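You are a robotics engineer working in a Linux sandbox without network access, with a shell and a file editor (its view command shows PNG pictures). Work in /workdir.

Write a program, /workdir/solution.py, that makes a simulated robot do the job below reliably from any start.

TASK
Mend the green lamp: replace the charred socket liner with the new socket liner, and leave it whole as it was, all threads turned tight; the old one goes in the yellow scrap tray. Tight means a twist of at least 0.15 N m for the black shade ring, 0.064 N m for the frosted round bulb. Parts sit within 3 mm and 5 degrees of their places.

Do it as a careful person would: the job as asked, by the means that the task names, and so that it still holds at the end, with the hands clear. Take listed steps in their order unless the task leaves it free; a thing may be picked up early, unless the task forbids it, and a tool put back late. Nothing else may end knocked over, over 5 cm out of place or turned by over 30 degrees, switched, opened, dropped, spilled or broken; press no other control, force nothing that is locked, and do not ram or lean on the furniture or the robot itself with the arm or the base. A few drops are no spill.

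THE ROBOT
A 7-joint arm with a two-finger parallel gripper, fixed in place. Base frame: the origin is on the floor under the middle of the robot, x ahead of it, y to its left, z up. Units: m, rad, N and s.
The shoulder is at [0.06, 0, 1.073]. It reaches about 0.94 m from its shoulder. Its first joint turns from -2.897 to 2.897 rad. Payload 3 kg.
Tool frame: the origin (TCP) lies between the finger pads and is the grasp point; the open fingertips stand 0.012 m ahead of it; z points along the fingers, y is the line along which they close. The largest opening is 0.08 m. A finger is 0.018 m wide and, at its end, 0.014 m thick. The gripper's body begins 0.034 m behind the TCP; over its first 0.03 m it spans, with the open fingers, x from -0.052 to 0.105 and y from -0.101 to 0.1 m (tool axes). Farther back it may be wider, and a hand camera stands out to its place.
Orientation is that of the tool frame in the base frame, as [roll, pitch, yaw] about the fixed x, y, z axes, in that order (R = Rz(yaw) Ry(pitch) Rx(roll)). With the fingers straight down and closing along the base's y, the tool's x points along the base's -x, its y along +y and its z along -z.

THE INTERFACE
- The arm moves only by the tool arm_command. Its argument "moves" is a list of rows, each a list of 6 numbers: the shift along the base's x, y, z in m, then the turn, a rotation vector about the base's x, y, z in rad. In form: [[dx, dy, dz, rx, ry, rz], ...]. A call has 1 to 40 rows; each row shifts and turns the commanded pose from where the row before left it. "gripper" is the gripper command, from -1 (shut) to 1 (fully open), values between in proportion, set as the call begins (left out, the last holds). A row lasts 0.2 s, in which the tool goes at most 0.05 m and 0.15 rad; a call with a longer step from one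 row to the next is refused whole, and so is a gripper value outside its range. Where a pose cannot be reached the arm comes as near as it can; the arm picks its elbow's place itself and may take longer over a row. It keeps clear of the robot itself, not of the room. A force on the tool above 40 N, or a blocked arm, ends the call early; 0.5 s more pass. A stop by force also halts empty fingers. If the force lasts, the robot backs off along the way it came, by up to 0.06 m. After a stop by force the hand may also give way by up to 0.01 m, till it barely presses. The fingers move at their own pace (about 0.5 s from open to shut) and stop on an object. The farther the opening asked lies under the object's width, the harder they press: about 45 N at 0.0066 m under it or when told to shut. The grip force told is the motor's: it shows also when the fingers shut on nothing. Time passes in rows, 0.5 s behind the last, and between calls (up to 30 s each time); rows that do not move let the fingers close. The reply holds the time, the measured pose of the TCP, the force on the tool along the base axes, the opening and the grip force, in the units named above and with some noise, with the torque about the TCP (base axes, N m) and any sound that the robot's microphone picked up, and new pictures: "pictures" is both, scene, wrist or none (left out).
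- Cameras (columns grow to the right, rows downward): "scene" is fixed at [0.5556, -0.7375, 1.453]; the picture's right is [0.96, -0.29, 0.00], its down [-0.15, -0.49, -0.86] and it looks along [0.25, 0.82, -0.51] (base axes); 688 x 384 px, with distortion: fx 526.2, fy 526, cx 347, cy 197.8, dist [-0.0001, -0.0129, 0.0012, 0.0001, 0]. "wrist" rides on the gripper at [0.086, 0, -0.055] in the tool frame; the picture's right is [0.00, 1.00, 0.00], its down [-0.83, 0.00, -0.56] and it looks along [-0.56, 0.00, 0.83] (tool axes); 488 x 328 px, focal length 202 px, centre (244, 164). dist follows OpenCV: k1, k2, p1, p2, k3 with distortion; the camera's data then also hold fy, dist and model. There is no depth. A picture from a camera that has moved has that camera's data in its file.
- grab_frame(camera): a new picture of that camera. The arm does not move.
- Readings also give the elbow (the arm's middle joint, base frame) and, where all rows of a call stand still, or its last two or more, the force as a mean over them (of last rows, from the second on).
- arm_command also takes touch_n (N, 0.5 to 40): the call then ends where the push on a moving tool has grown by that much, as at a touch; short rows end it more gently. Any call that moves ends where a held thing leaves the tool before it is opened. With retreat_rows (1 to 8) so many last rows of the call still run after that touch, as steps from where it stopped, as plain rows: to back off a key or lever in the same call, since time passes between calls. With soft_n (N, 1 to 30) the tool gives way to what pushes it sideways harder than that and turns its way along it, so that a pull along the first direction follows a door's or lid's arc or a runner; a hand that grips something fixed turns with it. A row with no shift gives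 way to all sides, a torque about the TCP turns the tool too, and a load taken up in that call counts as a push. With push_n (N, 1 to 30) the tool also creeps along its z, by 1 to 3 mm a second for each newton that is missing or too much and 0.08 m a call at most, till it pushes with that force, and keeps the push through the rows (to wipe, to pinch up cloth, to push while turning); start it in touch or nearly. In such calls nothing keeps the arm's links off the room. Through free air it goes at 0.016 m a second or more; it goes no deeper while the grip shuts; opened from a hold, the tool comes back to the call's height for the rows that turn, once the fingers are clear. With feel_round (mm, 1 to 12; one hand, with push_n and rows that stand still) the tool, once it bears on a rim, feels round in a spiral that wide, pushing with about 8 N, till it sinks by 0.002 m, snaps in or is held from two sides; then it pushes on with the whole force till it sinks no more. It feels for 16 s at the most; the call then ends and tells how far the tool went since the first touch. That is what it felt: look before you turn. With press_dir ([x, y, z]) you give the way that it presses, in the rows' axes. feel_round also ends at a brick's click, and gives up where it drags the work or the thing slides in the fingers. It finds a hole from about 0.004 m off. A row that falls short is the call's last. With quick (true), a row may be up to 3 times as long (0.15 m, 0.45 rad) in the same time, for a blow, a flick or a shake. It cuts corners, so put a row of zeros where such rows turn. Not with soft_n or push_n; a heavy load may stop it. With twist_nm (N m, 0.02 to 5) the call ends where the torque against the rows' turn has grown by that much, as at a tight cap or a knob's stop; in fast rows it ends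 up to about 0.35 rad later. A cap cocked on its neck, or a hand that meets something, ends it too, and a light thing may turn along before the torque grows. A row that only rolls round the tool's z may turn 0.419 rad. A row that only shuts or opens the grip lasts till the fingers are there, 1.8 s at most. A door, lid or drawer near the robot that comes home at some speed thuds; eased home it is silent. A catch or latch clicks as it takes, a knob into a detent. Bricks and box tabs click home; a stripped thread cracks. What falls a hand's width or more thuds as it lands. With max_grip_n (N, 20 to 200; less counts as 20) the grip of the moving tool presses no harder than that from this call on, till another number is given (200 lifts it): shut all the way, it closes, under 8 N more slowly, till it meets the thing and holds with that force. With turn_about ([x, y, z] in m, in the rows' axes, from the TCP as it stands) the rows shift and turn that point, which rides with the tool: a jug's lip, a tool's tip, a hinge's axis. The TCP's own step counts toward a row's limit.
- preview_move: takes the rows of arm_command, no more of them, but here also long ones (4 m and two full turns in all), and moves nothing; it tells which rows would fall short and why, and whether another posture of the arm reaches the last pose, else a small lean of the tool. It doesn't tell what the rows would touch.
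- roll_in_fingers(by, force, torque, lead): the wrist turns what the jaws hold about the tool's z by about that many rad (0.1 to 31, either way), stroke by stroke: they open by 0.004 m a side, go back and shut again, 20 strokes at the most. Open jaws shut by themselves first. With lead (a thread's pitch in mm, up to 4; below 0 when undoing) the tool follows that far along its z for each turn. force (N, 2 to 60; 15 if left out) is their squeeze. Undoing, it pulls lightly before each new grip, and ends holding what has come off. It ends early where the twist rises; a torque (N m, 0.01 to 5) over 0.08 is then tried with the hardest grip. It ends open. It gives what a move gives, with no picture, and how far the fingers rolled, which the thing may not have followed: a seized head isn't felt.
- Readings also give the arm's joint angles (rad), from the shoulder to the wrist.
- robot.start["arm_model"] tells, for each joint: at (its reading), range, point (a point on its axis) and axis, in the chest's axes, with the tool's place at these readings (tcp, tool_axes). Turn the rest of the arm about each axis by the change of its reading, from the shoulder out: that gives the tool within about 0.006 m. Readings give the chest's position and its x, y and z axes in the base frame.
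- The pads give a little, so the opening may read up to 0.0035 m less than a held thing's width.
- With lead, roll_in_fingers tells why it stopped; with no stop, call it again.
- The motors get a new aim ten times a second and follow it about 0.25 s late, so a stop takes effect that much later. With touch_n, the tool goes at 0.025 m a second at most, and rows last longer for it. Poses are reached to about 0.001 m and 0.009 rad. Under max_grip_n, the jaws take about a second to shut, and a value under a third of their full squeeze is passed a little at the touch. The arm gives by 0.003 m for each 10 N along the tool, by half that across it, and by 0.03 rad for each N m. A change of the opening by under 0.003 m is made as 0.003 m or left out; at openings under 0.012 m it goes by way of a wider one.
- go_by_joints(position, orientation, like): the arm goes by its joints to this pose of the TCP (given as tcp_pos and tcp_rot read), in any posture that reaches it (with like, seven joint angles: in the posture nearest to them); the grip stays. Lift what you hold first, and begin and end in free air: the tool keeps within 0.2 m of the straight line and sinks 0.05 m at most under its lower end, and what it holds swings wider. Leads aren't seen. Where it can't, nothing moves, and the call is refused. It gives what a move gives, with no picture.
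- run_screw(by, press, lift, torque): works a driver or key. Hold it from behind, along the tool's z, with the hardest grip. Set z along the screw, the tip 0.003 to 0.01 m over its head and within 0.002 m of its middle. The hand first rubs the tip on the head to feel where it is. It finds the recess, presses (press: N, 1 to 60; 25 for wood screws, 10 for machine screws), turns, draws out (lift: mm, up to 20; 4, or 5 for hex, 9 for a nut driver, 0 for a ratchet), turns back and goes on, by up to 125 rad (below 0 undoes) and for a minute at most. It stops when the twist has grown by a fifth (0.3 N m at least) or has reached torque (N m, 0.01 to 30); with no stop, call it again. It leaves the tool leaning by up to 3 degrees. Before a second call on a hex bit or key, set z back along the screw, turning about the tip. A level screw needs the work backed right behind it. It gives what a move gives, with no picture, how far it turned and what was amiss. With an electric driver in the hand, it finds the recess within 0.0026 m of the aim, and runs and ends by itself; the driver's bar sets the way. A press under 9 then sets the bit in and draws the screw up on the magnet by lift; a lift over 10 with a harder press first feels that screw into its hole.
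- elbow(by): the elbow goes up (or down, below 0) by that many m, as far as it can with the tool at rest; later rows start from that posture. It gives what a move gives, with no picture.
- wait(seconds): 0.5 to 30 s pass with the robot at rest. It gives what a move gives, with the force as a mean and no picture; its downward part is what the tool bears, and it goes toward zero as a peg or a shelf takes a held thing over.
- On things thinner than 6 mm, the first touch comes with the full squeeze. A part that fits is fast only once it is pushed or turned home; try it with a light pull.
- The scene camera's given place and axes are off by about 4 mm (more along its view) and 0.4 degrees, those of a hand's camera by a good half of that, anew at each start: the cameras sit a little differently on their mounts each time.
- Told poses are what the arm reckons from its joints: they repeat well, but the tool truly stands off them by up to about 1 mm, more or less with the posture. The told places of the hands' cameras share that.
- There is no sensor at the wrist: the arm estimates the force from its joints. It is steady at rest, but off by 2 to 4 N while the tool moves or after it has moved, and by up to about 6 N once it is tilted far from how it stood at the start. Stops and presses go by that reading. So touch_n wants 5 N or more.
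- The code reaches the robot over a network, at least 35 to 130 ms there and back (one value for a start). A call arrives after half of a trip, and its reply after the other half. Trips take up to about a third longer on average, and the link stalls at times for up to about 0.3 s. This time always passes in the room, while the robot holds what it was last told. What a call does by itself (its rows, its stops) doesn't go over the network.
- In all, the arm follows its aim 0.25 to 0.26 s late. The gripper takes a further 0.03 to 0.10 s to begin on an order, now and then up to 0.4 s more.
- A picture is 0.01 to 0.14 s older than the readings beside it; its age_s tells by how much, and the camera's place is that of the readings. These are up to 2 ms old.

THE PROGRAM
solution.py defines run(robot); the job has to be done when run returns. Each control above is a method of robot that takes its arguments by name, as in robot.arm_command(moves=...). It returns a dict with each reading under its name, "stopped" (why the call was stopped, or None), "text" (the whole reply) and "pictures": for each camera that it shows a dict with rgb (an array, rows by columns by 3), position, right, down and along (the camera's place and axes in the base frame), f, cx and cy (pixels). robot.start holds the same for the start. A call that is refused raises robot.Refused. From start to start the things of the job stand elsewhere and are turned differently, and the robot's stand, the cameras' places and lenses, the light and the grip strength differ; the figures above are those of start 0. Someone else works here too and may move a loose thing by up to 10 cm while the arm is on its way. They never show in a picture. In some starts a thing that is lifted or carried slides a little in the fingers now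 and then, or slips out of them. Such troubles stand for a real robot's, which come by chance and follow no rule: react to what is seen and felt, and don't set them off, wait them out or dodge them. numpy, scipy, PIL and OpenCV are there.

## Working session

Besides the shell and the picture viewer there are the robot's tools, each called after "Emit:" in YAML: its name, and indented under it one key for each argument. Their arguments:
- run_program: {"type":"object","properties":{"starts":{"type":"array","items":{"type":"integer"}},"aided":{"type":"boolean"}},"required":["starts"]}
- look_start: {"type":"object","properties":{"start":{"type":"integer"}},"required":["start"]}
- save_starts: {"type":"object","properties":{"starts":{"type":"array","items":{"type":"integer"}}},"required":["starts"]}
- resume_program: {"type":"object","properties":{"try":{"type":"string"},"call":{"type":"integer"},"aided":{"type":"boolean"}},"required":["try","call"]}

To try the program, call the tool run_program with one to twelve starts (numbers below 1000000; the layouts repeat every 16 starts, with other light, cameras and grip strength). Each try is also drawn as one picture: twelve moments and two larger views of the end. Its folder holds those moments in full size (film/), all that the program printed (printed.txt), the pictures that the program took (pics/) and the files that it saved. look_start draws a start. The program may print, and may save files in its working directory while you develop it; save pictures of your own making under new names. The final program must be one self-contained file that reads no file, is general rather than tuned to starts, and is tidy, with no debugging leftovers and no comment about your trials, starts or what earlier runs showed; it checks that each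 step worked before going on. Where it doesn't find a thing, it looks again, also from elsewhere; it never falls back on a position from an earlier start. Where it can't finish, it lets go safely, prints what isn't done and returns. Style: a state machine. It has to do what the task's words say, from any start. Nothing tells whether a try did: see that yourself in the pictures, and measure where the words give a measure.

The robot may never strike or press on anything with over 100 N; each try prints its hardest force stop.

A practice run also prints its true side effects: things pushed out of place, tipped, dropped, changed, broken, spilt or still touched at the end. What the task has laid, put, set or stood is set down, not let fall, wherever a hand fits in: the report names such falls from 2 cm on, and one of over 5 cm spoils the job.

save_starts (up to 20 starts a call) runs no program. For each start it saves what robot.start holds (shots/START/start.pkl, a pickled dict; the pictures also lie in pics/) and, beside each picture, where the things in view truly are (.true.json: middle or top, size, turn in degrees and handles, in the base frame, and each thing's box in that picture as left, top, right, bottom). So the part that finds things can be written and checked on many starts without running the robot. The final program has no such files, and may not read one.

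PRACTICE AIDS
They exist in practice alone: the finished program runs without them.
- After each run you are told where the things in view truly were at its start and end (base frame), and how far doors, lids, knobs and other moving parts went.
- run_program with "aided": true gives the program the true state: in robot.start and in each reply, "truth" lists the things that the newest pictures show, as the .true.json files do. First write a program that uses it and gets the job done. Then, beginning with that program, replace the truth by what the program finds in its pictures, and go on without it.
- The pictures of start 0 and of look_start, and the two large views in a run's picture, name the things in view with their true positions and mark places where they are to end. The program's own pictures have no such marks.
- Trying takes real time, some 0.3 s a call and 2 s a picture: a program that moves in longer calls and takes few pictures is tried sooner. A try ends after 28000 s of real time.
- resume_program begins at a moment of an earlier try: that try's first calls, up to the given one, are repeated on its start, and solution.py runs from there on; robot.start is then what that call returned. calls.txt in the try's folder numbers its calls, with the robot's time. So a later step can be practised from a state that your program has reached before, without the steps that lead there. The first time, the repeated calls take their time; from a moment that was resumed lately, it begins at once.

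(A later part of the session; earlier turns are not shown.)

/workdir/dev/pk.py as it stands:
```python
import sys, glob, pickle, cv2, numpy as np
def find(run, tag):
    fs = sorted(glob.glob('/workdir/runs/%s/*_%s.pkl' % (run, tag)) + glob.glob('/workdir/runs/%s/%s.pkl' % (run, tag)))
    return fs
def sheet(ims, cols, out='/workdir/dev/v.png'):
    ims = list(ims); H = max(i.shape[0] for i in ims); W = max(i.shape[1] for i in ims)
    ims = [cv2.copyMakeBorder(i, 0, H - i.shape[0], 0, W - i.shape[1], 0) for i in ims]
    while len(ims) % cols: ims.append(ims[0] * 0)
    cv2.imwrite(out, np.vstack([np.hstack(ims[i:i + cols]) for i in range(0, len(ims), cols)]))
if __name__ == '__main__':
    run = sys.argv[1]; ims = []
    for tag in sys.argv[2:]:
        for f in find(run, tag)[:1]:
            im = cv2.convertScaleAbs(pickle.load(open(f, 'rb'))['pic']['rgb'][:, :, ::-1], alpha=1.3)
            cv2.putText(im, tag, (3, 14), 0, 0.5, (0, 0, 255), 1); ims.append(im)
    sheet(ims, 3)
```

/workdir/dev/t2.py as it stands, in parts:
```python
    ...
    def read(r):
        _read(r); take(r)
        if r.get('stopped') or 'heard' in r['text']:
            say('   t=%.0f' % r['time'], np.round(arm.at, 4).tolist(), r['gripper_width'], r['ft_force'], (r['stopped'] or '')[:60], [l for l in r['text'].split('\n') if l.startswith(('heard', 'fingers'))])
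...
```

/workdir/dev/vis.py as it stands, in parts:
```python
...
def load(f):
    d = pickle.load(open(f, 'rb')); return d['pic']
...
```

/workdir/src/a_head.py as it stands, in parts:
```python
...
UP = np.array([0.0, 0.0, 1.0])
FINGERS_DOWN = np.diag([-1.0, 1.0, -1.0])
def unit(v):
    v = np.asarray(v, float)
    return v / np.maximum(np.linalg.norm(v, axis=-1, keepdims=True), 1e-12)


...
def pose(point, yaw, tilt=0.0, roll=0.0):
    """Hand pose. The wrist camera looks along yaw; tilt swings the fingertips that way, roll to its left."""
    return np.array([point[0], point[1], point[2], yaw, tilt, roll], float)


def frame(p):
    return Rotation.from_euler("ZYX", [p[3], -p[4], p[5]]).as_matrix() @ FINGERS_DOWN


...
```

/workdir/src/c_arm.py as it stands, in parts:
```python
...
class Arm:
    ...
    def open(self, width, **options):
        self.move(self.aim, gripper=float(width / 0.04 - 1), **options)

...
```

View /workdir/dev/v.png

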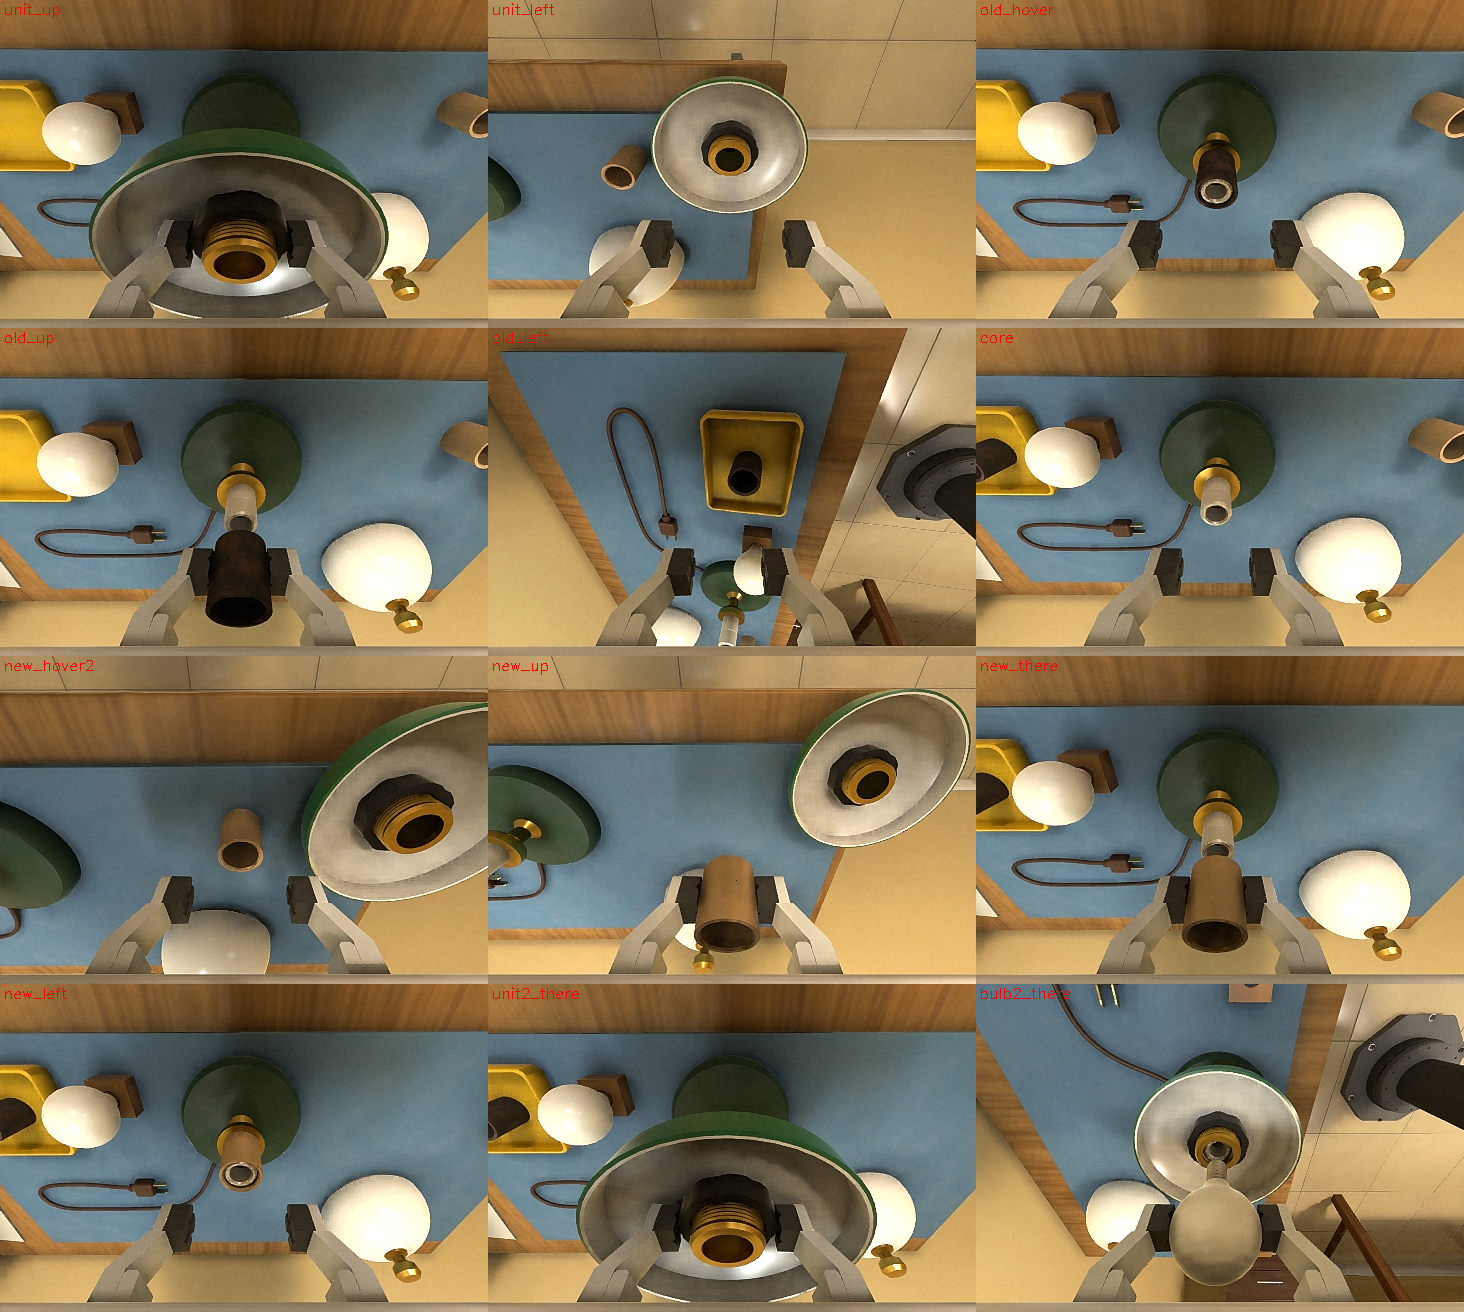

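```bash
cd /workdir && python - <<'EOF'
import pickle, numpy as np
for s in range(16):
    st = pickle.load(open('shots/%d/start.pkl' % s, 'rb'))
    w = st['pictures']['wrist']; c = st['pictures']['scene']
    from scipy.spatial.transform import Rotation as R
    M = R.from_euler('xyz', st['tcp_rot']).as_matrix()
    print(s, [k for k in w if k not in ('rgb','position','right','down','along','f','cx','cy')], w['rgb'].shape, round(w['f'],1), w['cx'], w['cy'], np.round((np.array(w['position'])-st['tcp_pos'])@M,4), np.round(np.array(w['along'])@M,3), np.round(c.get('dist',[0])[:2],3), c['rgb'].shape, st['tcp_pos'])
print(type(w['position']), w['position'], w['along'], w.get('age_s'))
d = pickle.load(open('runs/021_start2/02_cal.pkl','rb'))
for k,t in d['truth'].items(): print(k, {a:b for a,b in t.items() if a not in ('name','box')})
EOF
```

```text
0 ['age_s'] (328, 488, 3) 202.4 244.0 164.0 [ 0.0851  0.0001 -0.0541] [-0.563  0.     0.827] [-0.    -0.013] (384, 688, 3) [0.5038, -0.0117, 1.0741]
1 ['age_s'] (328, 488, 3) 202.4 244.0 164.0 [ 0.0855  0.0002 -0.0544] [-0.563 -0.     0.826] [-0.    -0.013] (384, 688, 3) [0.3488, 0.3373, 1.0611]
2 ['age_s'] (328, 488, 3) 202.4 244.0 164.0 [ 0.0854 -0.     -0.0542] [-0.561 -0.     0.828] [-0.    -0.013] (384, 688, 3) [0.3651, 0.1052, 1.1115]
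3 ['age_s'] (328, 488, 3) 202.4 244.0 164.0 [ 0.0859 -0.0001 -0.0538] [-0.561  0.001  0.828] [-0.    -0.013] (384, 688, 3) [0.4876, 0.0654, 1.1361]
4 ['age_s'] (328, 488, 3) 202.4 244.0 164.0 [ 0.0857  0.0003 -0.0537] [-0.562  0.001  0.827] [-0.    -0.013] (384, 688, 3) [0.3729, 0.3254, 1.0596]
5 ['age_s'] (328, 488, 3) 202.4 244.0 164.0 [ 0.0852 -0.0002 -0.0542] [-0.562 -0.002  0.827] [-0.    -0.013] (384, 688, 3) [0.2437, 0.359, 1.0512]
6 ['age_s'] (328, 488, 3) 202.4 244.0 164.0 [ 0.0856  0.0007 -0.054 ] [-0.564 -0.001  0.826] [-0.    -0.013] (384, 688, 3) [0.2227, 0.4334, 1.1241]
7 ['age_s'] (328, 488, 3) 202.4 244.0 164.0 [ 0.0859  0.0004 -0.054 ] [-0.564  0.     0.826] [-0.    -0.013] (384, 688, 3) [0.1375, 0.3919, 1.1089]
8 ['age_s'] (328, 488, 3) 202.4 244.0 164.0 [ 0.0853 -0.0001 -0.054 ] [-0.562 -0.001  0.827] [-0.    -0.013] (384, 688, 3) [0.3797, 0.0714, 1.0857]
9 ['age_s'] (328, 488, 3) 202.4 244.0 164.0 [ 0.0855  0.0005 -0.0539] [-0.562  0.     0.827] [-0.    -0.013] (384, 688, 3) [0.3813, -0.0374, 1.0789]
10 ['age_s'] (328, 488, 3) 202.4 244.0 164.0 [ 0.0857  0.0004 -0.054 ] [-0.562  0.001  0.827] [-0.    -0.013] (384, 688, 3) [0.3522, 0.1464, 1.0467]
11 ['age_s'] (328, 488, 3) 202.4 244.0 164.0 [ 0.0855  0.     -0.0541] [-0.563 -0.001  0.827] [-0.    -0.013] (384, 688, 3) [0.1924, 0.4108, 1.0788]
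12 ['age_s'] (328, 488, 3) 202.4 244.0 164.0 [ 0.0855  0.0002 -0.0541] [-0.563 -0.001  0.827] [-0.    -0.013] (384, 688, 3) [0.3706, 0.3131, 1.044]
13 ['age_s'] (328, 488, 3) 202.4 244.0 164.0 [ 0.0854  0.     -0.0539] [-0.564  0.     0.826] [-0.    -0.013] (384, 688, 3) [0.3156, 0.434, 1.0788]
14 ['age_s'] (328, 488, 3) 202.4 244.0 164.0 [ 0.0856  0.0003 -0.0542] [-0.563  0.001  0.827] [-0.    -0.013] (384, 688, 3) [0.392, 0.0563, 1.0449]
15 ['age_s'] (328, 488, 3) 202.4 244.0 164.0 [ 0.0856  0.0002 -0.0541] [-0.563 -0.002  0.827] [-0.    -0.013] (384, 688, 3) [0.395, 0.1124, 1.0812]
<class 'numpy.ndarray'> [0.3094 0.1125 1.1353] [ 0.5628 -0.0013 -0.8266] 0.024
new socket liner {'centre': [0.566, 0.47, 0.768], 'size': [0.029, 0.029, 0.035], 'yaw': -62.0, 'tilt': 0, 'foot_top_z': [0.751, 0.786]}
green enamel shade {'centre': [0.636, 0.368, 0.831], 'size': [0.126, 0.126, 0.028], 'yaw': -45.0, 'tilt': 0, 'foot_top_z': [0.817, 0.845]}
opal lamp dome {'centre': [0.636, 0.368, 0.886], 'size': [0.124, 0.124, 0.095], 'yaw': -45.0, 'tilt': 0, 'foot_top_z': [0.838, 0.933]}
brass socket shell {'centre': [0.636, 0.368, 0.825], 'size': [0.046, 0.046, 0.039], 'yaw': -45.0, 'tilt': 0, 'foot_top_z': [0.805, 0.844]}
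green lamp base {'centre': [0.636, 0.368, 0.795], 'size': [0.116, 0.116, 0.088], 'yaw': -45.0, 'tilt': 0, 'foot_top_z': [0.751, 0.839]}
lamp repair board {'centre': [0.682, 0.428, 0.754], 'size': [0.64, 0.3, 0.029], 'yaw': -45.0, 'tilt': 0, 'foot_top_z': [0.74, 0.769]}
brown lamp plug {'centre': [0.781, 0.353, 0.758], 'size': [0.022, 0.015, 0.039], 'yaw': 45.0, 'tilt': 90, 'foot_top_z': [0.751, 0.766]}
yellow scrap tray {'centre': [0.784, 0.206, 0.762], 'size': [0.1, 0.084, 0.022], 'yaw': -45.0, 'tilt': 0, 'foot_top_z': [0.751, 0.773]}
```

```bash
cd /workdir && cat > src/b_vision.py <<'EOF'


def unique_rows(cells):
    return np.sort(np.unique(cells[:, 0] * 4096 + cells[:, 1], return_index=True)[1])


class Place:
    """Where a round part is: the middle of its lower end and the direction of its axis."""

    def __init__(self, foot, axis=UP):
        self.foot = np.array(foot, float)
        self.axis = unit(axis)

    def axes(self):
        side = unit(np.cross(self.axis, [1.0, 0, 0] if abs(self.axis[0]) < 0.9 else [0, 1.0, 0]))
        return np.array([side, np.cross(self.axis, side), self.axis])

    def along(self, distance):
        return self.foot + distance * self.axis

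    def lean(self):
        return np.arccos(np.clip(self.axis[2], -1, 1))

    def seen_from(self, hand):
        return Place((self.foot - hand[:3]) @ frame(hand), self.axis @ frame(hand))

    def carried_by(self, hand):
        return Place(hand[:3] + frame(hand) @ self.foot, frame(hand) @ self.axis)


class View:
    """A picture and its camera. `mount` corrects the told camera: a shift and a turn in its own axes."""

    def __init__(self, picture, mount=np.zeros(6), hand=None, width=0.08):
        self.f = picture["f"]
        self.centre = np.array([picture["cx"], picture["cy"]]) - 0.5
        self.told = np.array(picture["position"]), unit([picture[k] for k in ("right", "down", "along")])
        self.remount(np.zeros(6))
        self.rgb = cv2.GaussianBlur(picture["rgb"].astype(np.float32), (0, 0), 0.6)
        soft = cv2.GaussianBlur(self.rgb, (0, 0), 1.0)
        self.slopes = [cv2.Sobel(soft, cv2.CV_32F, dx, 1 - dx) / 8 for dx in (1, 0)]
        self.clear = np.zeros(self.rgb.shape[:2], np.uint8)
        self.clear[3:-12, 3:-3] = 1
        self.remount(mount)
        if hand is not None:
            for side in (1, -1):
                corners = (FINGER_OUTLINE + [0, width / 2, 0]) * [1, side, 1] @ frame(hand).T + hand[:3]
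                cv2.fillConvexPoly(self.clear, cv2.convexHull(self.project(corners)[0].astype(np.int32)), 0)

    def remount(self, mount):
        position, axes = self.told
        self.position = position + mount[:3] @ axes
        self.axes = Rotation.from_rotvec(mount[3:]).as_matrix().T @ axes

    def project(self, points):
        local = (points - self.position) @ self.axes.T
        depth = np.maximum(local[..., 2], 1e-3)
        return local[..., :2] * (self.f / depth)[..., None] + self.centre, depth

    def ray(self, pixel):
        return unit(np.r_[(np.asarray(pixel) - self.centre) / self.f, 1.0] @ self.axes)

    def on_level(self, pixel, z):
        ray = self.ray(pixel)
        return self.position + ray * (z - self.position[2]) / ray[2]

    @staticmethod
    def pick(image, pixels):
        grid = np.clip(pixels, -9, 2000).astype(np.float32).reshape(-1, pixels.shape[-2], 2)
        values = cv2.remap(image, grid, None, cv2.INTER_LINEAR)
        return values.reshape(pixels.shape[:-1] + image.shape[2:])

    def sees(self, pixels):
        return self.pick(self.clear, pixels) > 0

    def colour(self, points):
        """The middling colour at these points, or None if they are out of sight."""
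        pixels = self.project(np.asarray(points))[0]
        seen = self.sees(pixels)
        return np.median(self.pick(self.rgb, pixels)[seen], axis=0) if seen.mean() > 0.3 else None


class Shape:
    """A body of revolution, in mm. `section` runs outward, up and inward again as (radius, height).
    `rims` are circles that show as edges: (radius, height, 1 if brighter inside, -1 if outside, else 0)."""

    AROUND = np.linspace(0, 2 * np.pi, 121)
    CELL = 0.00025

    def __init__(self, section, rims=()):
        self.section = np.array(section, float) / 1000
        self.rims = np.array(rims, float).reshape(-1, 3) / [1000, 1000, 1]
        self.radius, self.height = self.section.max(axis=0)
        skin = []
        for a, b in zip(self.section[:-1], self.section[1:]):
            normal = unit([b[1] - a[1], a[0] - b[0]])
            count = int(np.linalg.norm(b - a) / 0.0015) + 2
            skin += [np.r_[point, normal] for point in np.linspace(a, b, count)]
        self.skin = np.array(skin)
        solid = np.zeros((int(self.height / self.CELL) + 9, int(self.radius / self.CELL) + 9), np.uint8)
        cv2.fillPoly(solid, [np.round(self.section / self.CELL + [0, 4]).astype(np.int32)], 1)
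        self.solid = cv2.erode(solid, np.ones((3, 3), np.uint8))

    def spun(self, profile):
        r, z = profile[:, :1], profile[:, 1:2]
        return np.stack([r * np.cos(self.AROUND), r * np.sin(self.AROUND), z + 0 * self.AROUND], -1)

    def hidden(self, points, eye):
        steps = np.arange(0.0015, 2 * self.radius + 0.01, 0.001)
        probes = points[:, None] + unit(eye - points)[:, None] * steps[:, None]
        column = np.minimum(np.hypot(probes[..., 0], probes[..., 1]) / self.CELL + 0.5, self.solid.shape[1] - 1)
        row = np.clip(probes[..., 2] / self.CELL + 4.5, 0, self.solid.shape[0] - 1)
        return self.solid[row.astype(int), column.astype(int)].any(axis=1)

    def edges(self, place, view, spacing=2.5):
        """Points of the outlines and rims in sight, with their normals across the line of sight."""
        axes = place.axes()
        eye = axes @ (view.position - place.foot)
        ring = self.spun(self.rims).reshape(-1, 3)
        outward = unit(np.cross(np.cross(UP, ring), eye - ring)) * np.sign(eye[2] - ring[:, 2:])
        found = [np.c_[ring, outward, np.repeat(self.rims[:, 2], len(self.AROUND))]]
        surface = np.concatenate([self.spun(self.skin[:, :2]), self.spun(self.skin[:, 2:])], -1)
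        facing = ((eye - surface[..., :3]) * surface[..., 3:]).sum(-1)
        for a, b in ((np.s_[:-1], np.s_[1:]), (np.s_[:, :-1], np.s_[:, 1:])):
            flips = facing[a] * facing[b] < 0
            share = (facing[a][flips] / (facing[a][flips] - facing[b][flips]))[:, None]
            found.append(np.c_[surface[a][flips] * (1 - share) + surface[b][flips] * share, 0 * share])
        found = np.vstack(found)
        found = found[~self.hidden(found[:, :3], eye)]
        points = place.foot + found[:, :3] @ axes
        if not len(points):
            return points, points, found[:, 6]
        pixels = view.project(points)[0]
        keep = np.flatnonzero(view.sees(pixels))
        keep = keep[unique_rows((pixels[keep] / spacing).astype(int))]
        return points[keep], unit(found[keep, 3:6]) @ axes, found[keep, 6]


def edge_score(view, edges, shifts):
    """How well the picture shows these edges, for each shift of them."""
    points, normals, signs = edges
    across = unit(normals @ view.axes[:2].T)
    pixels = view.project(points + shifts[:, None])[0]
    gx, gy = (view.pick(slope, pixels) for slope in view.slopes)
    rise = gx * across[:, :1] + gy * across[:, 1:]
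    skew = np.linalg.norm(gx * across[:, 1:] - gy * across[:, :1], axis=-1)
    strength = np.linalg.norm(rise, axis=-1) * (rise.sum(-1) * signs <= 0)
    return (np.maximum(strength - 1.5 * skew, 0) / (strength + 6)).mean(axis=1)


def sweep(shape, view, guess, spread, rise=0.0):
    """The best match among places up to `spread` aside of the guess and `rise` along its axis."""
    edges = shape.edges(guess, view, spacing=4)
    if len(edges[0]) < 12:
        return guess, 0.0
    step = 1.5 * np.linalg.norm(guess.along(shape.height / 2) - view.position) / view.f
    flat, high = (step * np.arange(-int(x / step), int(x / step) + 1) for x in (spread, rise))
    shifts = np.stack(np.meshgrid(flat, flat, high), -1).reshape(-1, 3)
    if guess.lean() < 0.7:
        shifts = shifts @ guess.axes()
    scores = np.concatenate([edge_score(view, edges, part) for part in np.array_split(shifts, len(shifts) // 2000 + 1)])
    return Place(guess.foot + shifts[np.argmax(scores)], guess.axis), scores.max()


def edge_misses(view, edges, window):
    """For each edge point: how many pixels outward the picture has its edge, and how strong that is."""
    points, normals, signs = edges
    across = unit(normals @ view.axes[:2].T)
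    offsets = np.arange(-window - 1, window + 1.25, 0.5)
    line = view.project(points)[0][:, None] + across[:, None] * offsets[:, None]
    beside = across[:, None, ::-1] * [1, -1]
    colours = sum(view.pick(view.rgb, line + k * beside) for k in (-1, 0, 1)) / 3
    rise = colours[:, 2:] - colours[:, :-2]
    strength = np.linalg.norm(rise, axis=-1) * (rise.sum(-1) * signs[:, None] <= 0)
    before, here, after = strength[:, :-2], strength[:, 1:-1], strength[:, 2:]
    peaks = np.where((here >= before) & (here > after), here, 0)
    best = np.argmax(np.sqrt(peaks) * np.exp(-0.5 * (offsets[2:-2] / window) ** 2), axis=1)
    before, here, after, peak = (x[np.arange(len(best)), best] for x in (before, here, after, peaks))
    return offsets[2:-2][best] + 0.25 * (after - before) / np.maximum(2 * here - before - after, 1e-3), peak


def fit(shape, views, guess, give, mount=None, start=None):
    """Pull the shape onto the edges in the pictures. `give` is how far (sideways, height, lean) the
    guess may be off. With `mount`, the camera's mount is fitted too, in place.
    Returns the place and the share of the shape's edges that the pictures bear out."""
    aside, height, lean = give
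    loose = np.r_[aside, aside, height, lean, lean, lean, np.repeat([0.003, 0.005], 3) if mount is not None else [1e-9] * 6]
    place, support = start or guess, 0.0
    for window in (3.0, 3.0, 2.5, 2.0, 1.5, 1.5, 1.5):
        middle = place.along(shape.height / 2)
        rows, misses, weights = [], [], []
        for view in views:
            points, normals, signs = edges = shape.edges(place, view)
            if len(points) < 12:
                continue
            miss, strength = edge_misses(view, edges, window)
            scale = view.f / view.project(points)[1] / np.linalg.norm(normals @ view.axes[:2].T, axis=1)
            camera = np.c_[normals @ view.axes.T, np.cross(points - view.position, normals) @ view.axes.T]
            rows.append(np.c_[normals, np.cross(points - middle, normals), -camera] * scale[:, None])
            misses.append(np.where(strength > 0, miss, 9))
            weights.append(strength ** 2 / (strength ** 2 + 8 ** 2))
        if not rows:
            return guess, 0.0
        rows, misses, weights = np.vstack(rows), np.concatenate(misses), np.concatenate(weights)
        off = np.r_[middle - guess.along(shape.height / 2), np.cross(guess.axis, place.axis),
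                    np.zeros(6) if mount is None else mount]
        change = np.zeros(12)
        for _ in range(4):
            weighted = rows.T * weights / (1 + ((misses - rows @ change) / (0.3 * window)) ** 2) ** 2
            change = np.linalg.solve(weighted @ rows + np.diag(loose ** -2.0), weighted @ misses - off / loose ** 2)
        support = np.mean(weights * (np.abs(misses - rows @ change) < 0.8))
        axis = Rotation.from_rotvec(change[3:6]).apply(place.axis)
        place = Place(middle + change[:3] - axis * shape.height / 2, axis)
        if mount is not None:
            mount += change[6:]
            for view in views:
                view.remount(mount)
    return place, support
EOF
cat > src/b_shapes.py <<'EOF'


FINGER_OUTLINE = np.array([[x, y, z] for x in (-0.010, 0.010)
                           for y, z in ((0, 0.013), (0.015, 0.013), (0, -0.012), (0.003, -0.04), (0.04, -0.04))])
DOME = Shape([(0, 0), (61.5, 0), (62, 8), (60.5, 18), (57.5, 28), (53, 38), (47, 47), (40, 55), (32, 61.5), (23, 66.5), (13, 69.5),
              (13, 73), (6, 74), (6, 81), (11.8, 82), (11.8, 91), (9, 95), (0, 95)])
BULB = Shape([(0, 0), (2.5, 0), (6.7, 5), (6.7, 22), (8.5, 24), (10.5, 31), (14.5, 36.3)]
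             + [(22.5 * np.cos(a), 53.5 + 22.5 * np.sin(a)) for a in np.radians(np.arange(-40, 91, 10))])
LINER = Shape([(11.5, 0), (14.5, 0), (14.5, 35), (11.5, 35), (11.5, 0)], [(11.5, 35, -1), (14.5, 35, 0)])
SHADE = Shape([(13, 0), (23, 0), (23, 11), (45, 14), (60, 24), (63, 30), (63, 40), (61, 40), (60, 30), (45, 18), (24, 15), (24, 28), (17.5, 28), (17.5, 39), (13, 39), (13, 0)],
              [(63, 40, 1), (61, 40, -1), (13, 39, -1)])
BASE = Shape([(0, 0), (58, 0), (58, 10), (54, 16), (12, 20), (6, 24), (6, 46), (17, 50), (17, 54), (10.8, 54), (10.8, 88), (7.5, 88), (7.5, 72), (0, 72)], [(7.5, 88, -1), (10.8, 88, 0)])
HOLE = Shape([(7.5, 0), (7.6, 0), (7.6, 0.1)], [(7.5, 0, -1)])
EOF
cat > dev/vlib.py <<'EOF'
import sys, os, glob, pickle, time
sys.path.insert(0, '/workdir/dev')
from pk import find, sheet
for f in ('a_head', 'b_vision', 'b_shapes'): exec(open('/workdir/src/%s.py' % f).read())
np.set_printoptions(suppress=True, linewidth=170, precision=2)
def load(f, mount=np.zeros(6)):
    d = pickle.load(open(f, 'rb'))
    if 'at' not in d:
        turn = Rotation.from_euler("xyz", d["tcp_rot"]).as_matrix() @ FINGERS_DOWN
        y, p, r = Rotation.from_matrix(turn).as_euler("ZYX"); d['at'] = pose(d['tcp_pos'], y, -p, r)
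        d['truth'] = {t['name']: t for t in d['truth'] or [] if 'centre' in t and 'size' in t}
    v = View(d['pic'], mount, d['at'], d['w']); v.d = d; v.name = f.split('/')[-2][4:] + '/' + f.split('/')[-1][:-4]; return v
def tr(v, k): return [t for n, t in v.d['truth'].items() if k in n][0]
def foot(v, k):
    t = tr(v, k); return np.array([t['centre'][0], t['centre'][1], t['foot_top_z'][0]])
def draw(v, items, size=480, pad=12, gain=1.4):
    E = [s.edges(p, v, 3.5) for s, p in items]
    px = np.vstack([v.project(e[0])[0] for e in E if len(e[0])] or [np.array([[0, 0], [488, 328.]])])
    lo, hi = px.min(0) - pad, px.max(0) + pad; k = size / (hi - lo).max()
    M = np.array([[k, 0, -lo[0] * k], [0, k, -lo[1] * k]])
    im = cv2.warpAffine(cv2.convertScaleAbs(v.d['pic']['rgb'][:, :, ::-1], alpha=gain), M, (size, int((hi - lo)[1] * k)), flags=cv2.INTER_CUBIC)
    for e in E:
        if not len(e[0]): continue
        m, s = edge_misses(v, e, 1.5)
        for p, mm, ss in zip(v.project(e[0])[0], m, s):
            cv2.circle(im, tuple(np.round((p - lo) * k * 16).astype(int).tolist()), 20, (0, 255, 0) if ss > 5 and abs(mm) < .8 else (0, 0, 255), -1, cv2.LINE_AA, 4)
    cv2.putText(im, v.name, (3, 14), 0, 0.45, (255, 255, 0), 1); return im
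EOF
cat > dev/v1.py <<'EOF'
from vlib import *
run = '021_start2'; ims = []
t = time.time()
vs = [load(f) for f in find(run, 'cal') + find(run, 'calt') + find(run, 'end2')]
g = Place(foot(vs[0], 'dome')); m = np.zeros(6)
p, s = fit(DOME, vs[:4], g, (0.01, 0.001, 0.001), m); print(p.foot * 1000, s, m * 1000, time.time() - t)
ims += [draw(v, [(DOME, p)]) for v in (vs[0], vs[3])]
v = load(find(run, 'end2')[0], m); ims.append(draw(v, [(DOME, p)]))
for tag, sh, k, dz in (('unit_hover', SHADE, 'shell', 0), ('unit_up', SHADE, 'shell', 0), ('core', BASE, 'base', 0), ('new_hover2', LINER, 'new', 0), ('new_up', LINER, 'new', 0), ('bulb_there', BULB, 'bulb', 0)):
    v = load(find(run, tag)[0], m); g = Place(foot(v, k)); p, s = fit(sh, [v], g, (0.005, 0.0002, 0.001)); print(tag, (p.foot - g.foot) * 1000, s)
    ims.append(draw(v, [(sh, p)]))
sheet(ims, 3)
EOF
cd dev && python v1.py
```

```text
[637.21 367.4  838.23] 0.6018193 [-0.19 -0.58  2.85  6.75 -0.57 -2.28] 0.29578423500061035
unit_hover [ 0.87  0.52 -0.01] 0.28177336
unit_up [ 0.26  0.04 -0.03] 0.18311372
core [ 0.16 -0.48 -0.  ] 0.35682222
new_hover2 [ 1.   -1.13 -0.03] 0.4239014
new_up [ 0.47 -0.8  -0.07] 0.3534989
bulb_there [ 1.8  -1.55 -0.01] 0.67863244
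```

View /workdir/dev/v.png

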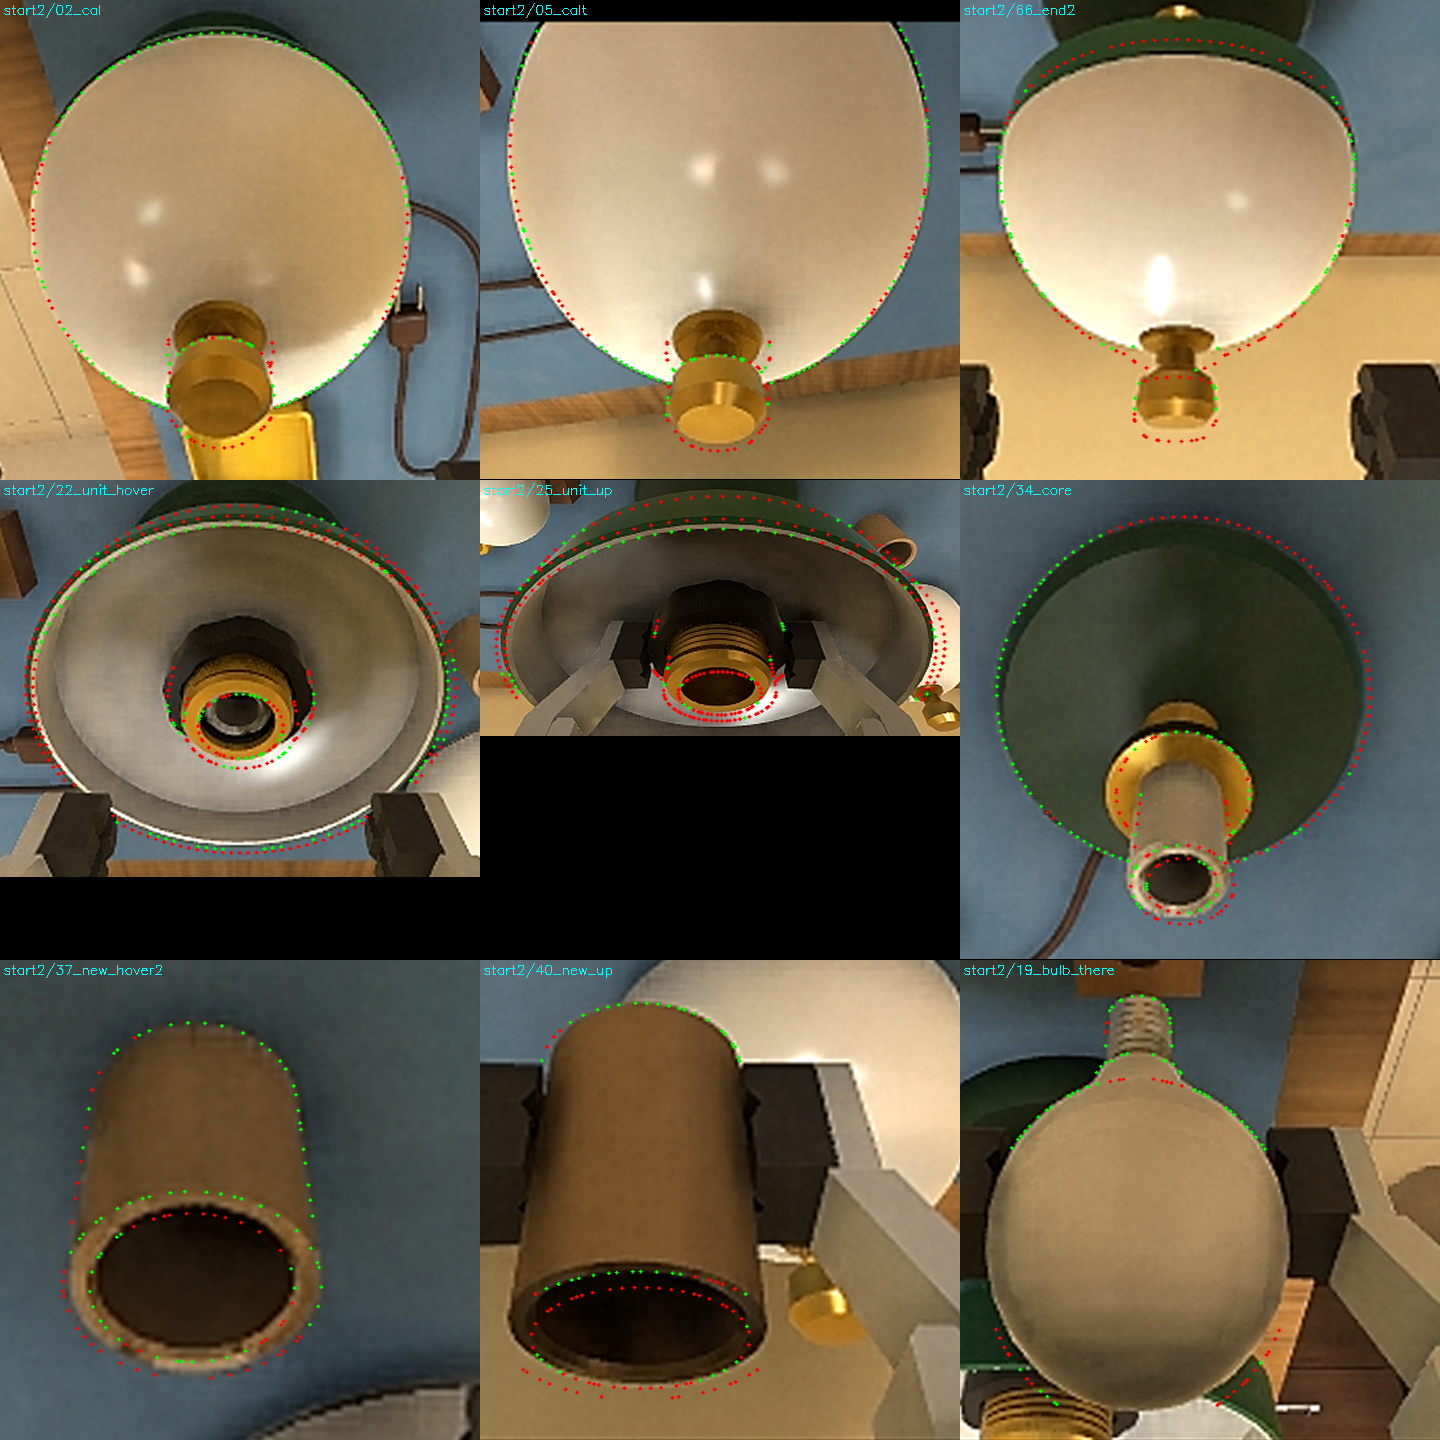

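```bash
cd /workdir && for r in runs/0{04,05,06,07,08,09,10,11,12,13,14,15,16}_start0; do echo $r $(ls $r/*.pkl 2>/dev/null | xargs -n1 basename 2>/dev/null | sed 's/.pkl//'); done; cd dev && cat > v2.py <<'EOF'
from vlib import *
for f in sorted(glob.glob('/workdir/runs/0[01]*_start0/*.pkl')):
    if not 3 < int(f.split('/')[-2][:3]) < 18: continue
    try: v = load(f)
    except Exception as e: continue
    if v.rgb.shape[1] != 488: continue
    if abs(v.d['at'][4]) > 0.2: print(f[14:], np.round(v.d['at'], 3).tolist())
EOF
python v2.py
```

```text
runs/004_start0 b93 b97 bside grip held over s1 s2 s3 side top100 top92 top96
runs/005_start0 b0 b1 b2 b3 b4 b5
runs/006_start0 held held2
runs/007_start0 held held2 held3 held4 held5 r83 r87 r90 rside rtop
runs/008_start0 held3 held4 held5 r83 r90 up1 up2 up2s
runs/009_start0 c83 c88 cg cheld cside ctop ctray k88 kside ktop parked parked2
runs/010_start0 c1 c2 c3 c4 c5 c6 c7 c8 d0 d1 e0 e1
runs/011_start0 n77 n86 n88 ng nh nh2 nh3 nh4 sg sh sh2 sh3 sh4
runs/012_start0 sh4 sh5 sh6
runs/013_start0
runs/014_start0
runs/015_start0 bb bg bh bh2 bh3 bh4
runs/016_start0 bh3 bh4
004_start0/bside.pkl [0.579, 0.241, 0.89, 0.78, 0.4, -0.002]
004_start0/side.pkl [0.552, 0.212, 0.93, 0.784, 0.498, 0.0]
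007_start0/rside.pkl [0.586, 0.247, 0.85, 0.787, 0.298, -0.002]
009_start0/cside.pkl [0.586, 0.248, 0.83, 0.786, 0.403, -0.002]
009_start0/kside.pkl [0.587, 0.247, 0.83, 0.786, 0.403, -0.005]
```

```bash
cd /workdir/dev && cat > v3.py <<'EOF'
from vlib import *
def side(v, c, w, z0, z1, res, gain=1.5):
    """picture laid on the vertical plane through the axis that faces the camera, with mm ticks"""
    d = unit((c - v.position) * [1, 1, 0]); s = np.cross(d, UP)
    xs = np.arange(-w, w, res); zs = np.arange(z1, z0, -res)
    P = c + xs[None, :, None] * s + zs[:, None, None] * UP
    px = v.project(P)[0].astype(np.float32)
    im = cv2.convertScaleAbs(cv2.remap(np.ascontiguousarray(v.d['pic']['rgb'][:, :, ::-1]), px, None, cv2.INTER_CUBIC), alpha=gain)
    for z in np.arange(np.ceil(z0 * 100) / 100, z1, 0.01):
        y = int((z1 - z) / res); cv2.line(im, (0, y), (12, y), (0, 0, 255)); cv2.putText(im, '%d' % round(z * 1000), (14, y + 4), 0, 0.35, (0, 0, 255))
    return im
R = '/workdir/runs/'; ims = []
for f, k, w, z0, z1 in (('004_start0/side', 'dome', 0.07, -0.02, 0.11), ('004_start0/bside', 'bulb', 0.05, -0.01, 0.09), ('007_start0/rside', 'shell', 0.07, -0.04, 0.09),
                        ('009_start0/cside', 'base', 0.07, -0.03, 0.11), ('009_start0/kside', 'base', 0.035, 0.03, 0.1), ('006_start0/held', 'bulb', 0.045, -0.01, 0.08)):
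    v = load(R + f + '.pkl'); ims.append(side(v, foot(v, k), w, z0, z1, w / 240))
sheet(ims, 3)
EOF
python v3.py
```

```text
(no output)
```

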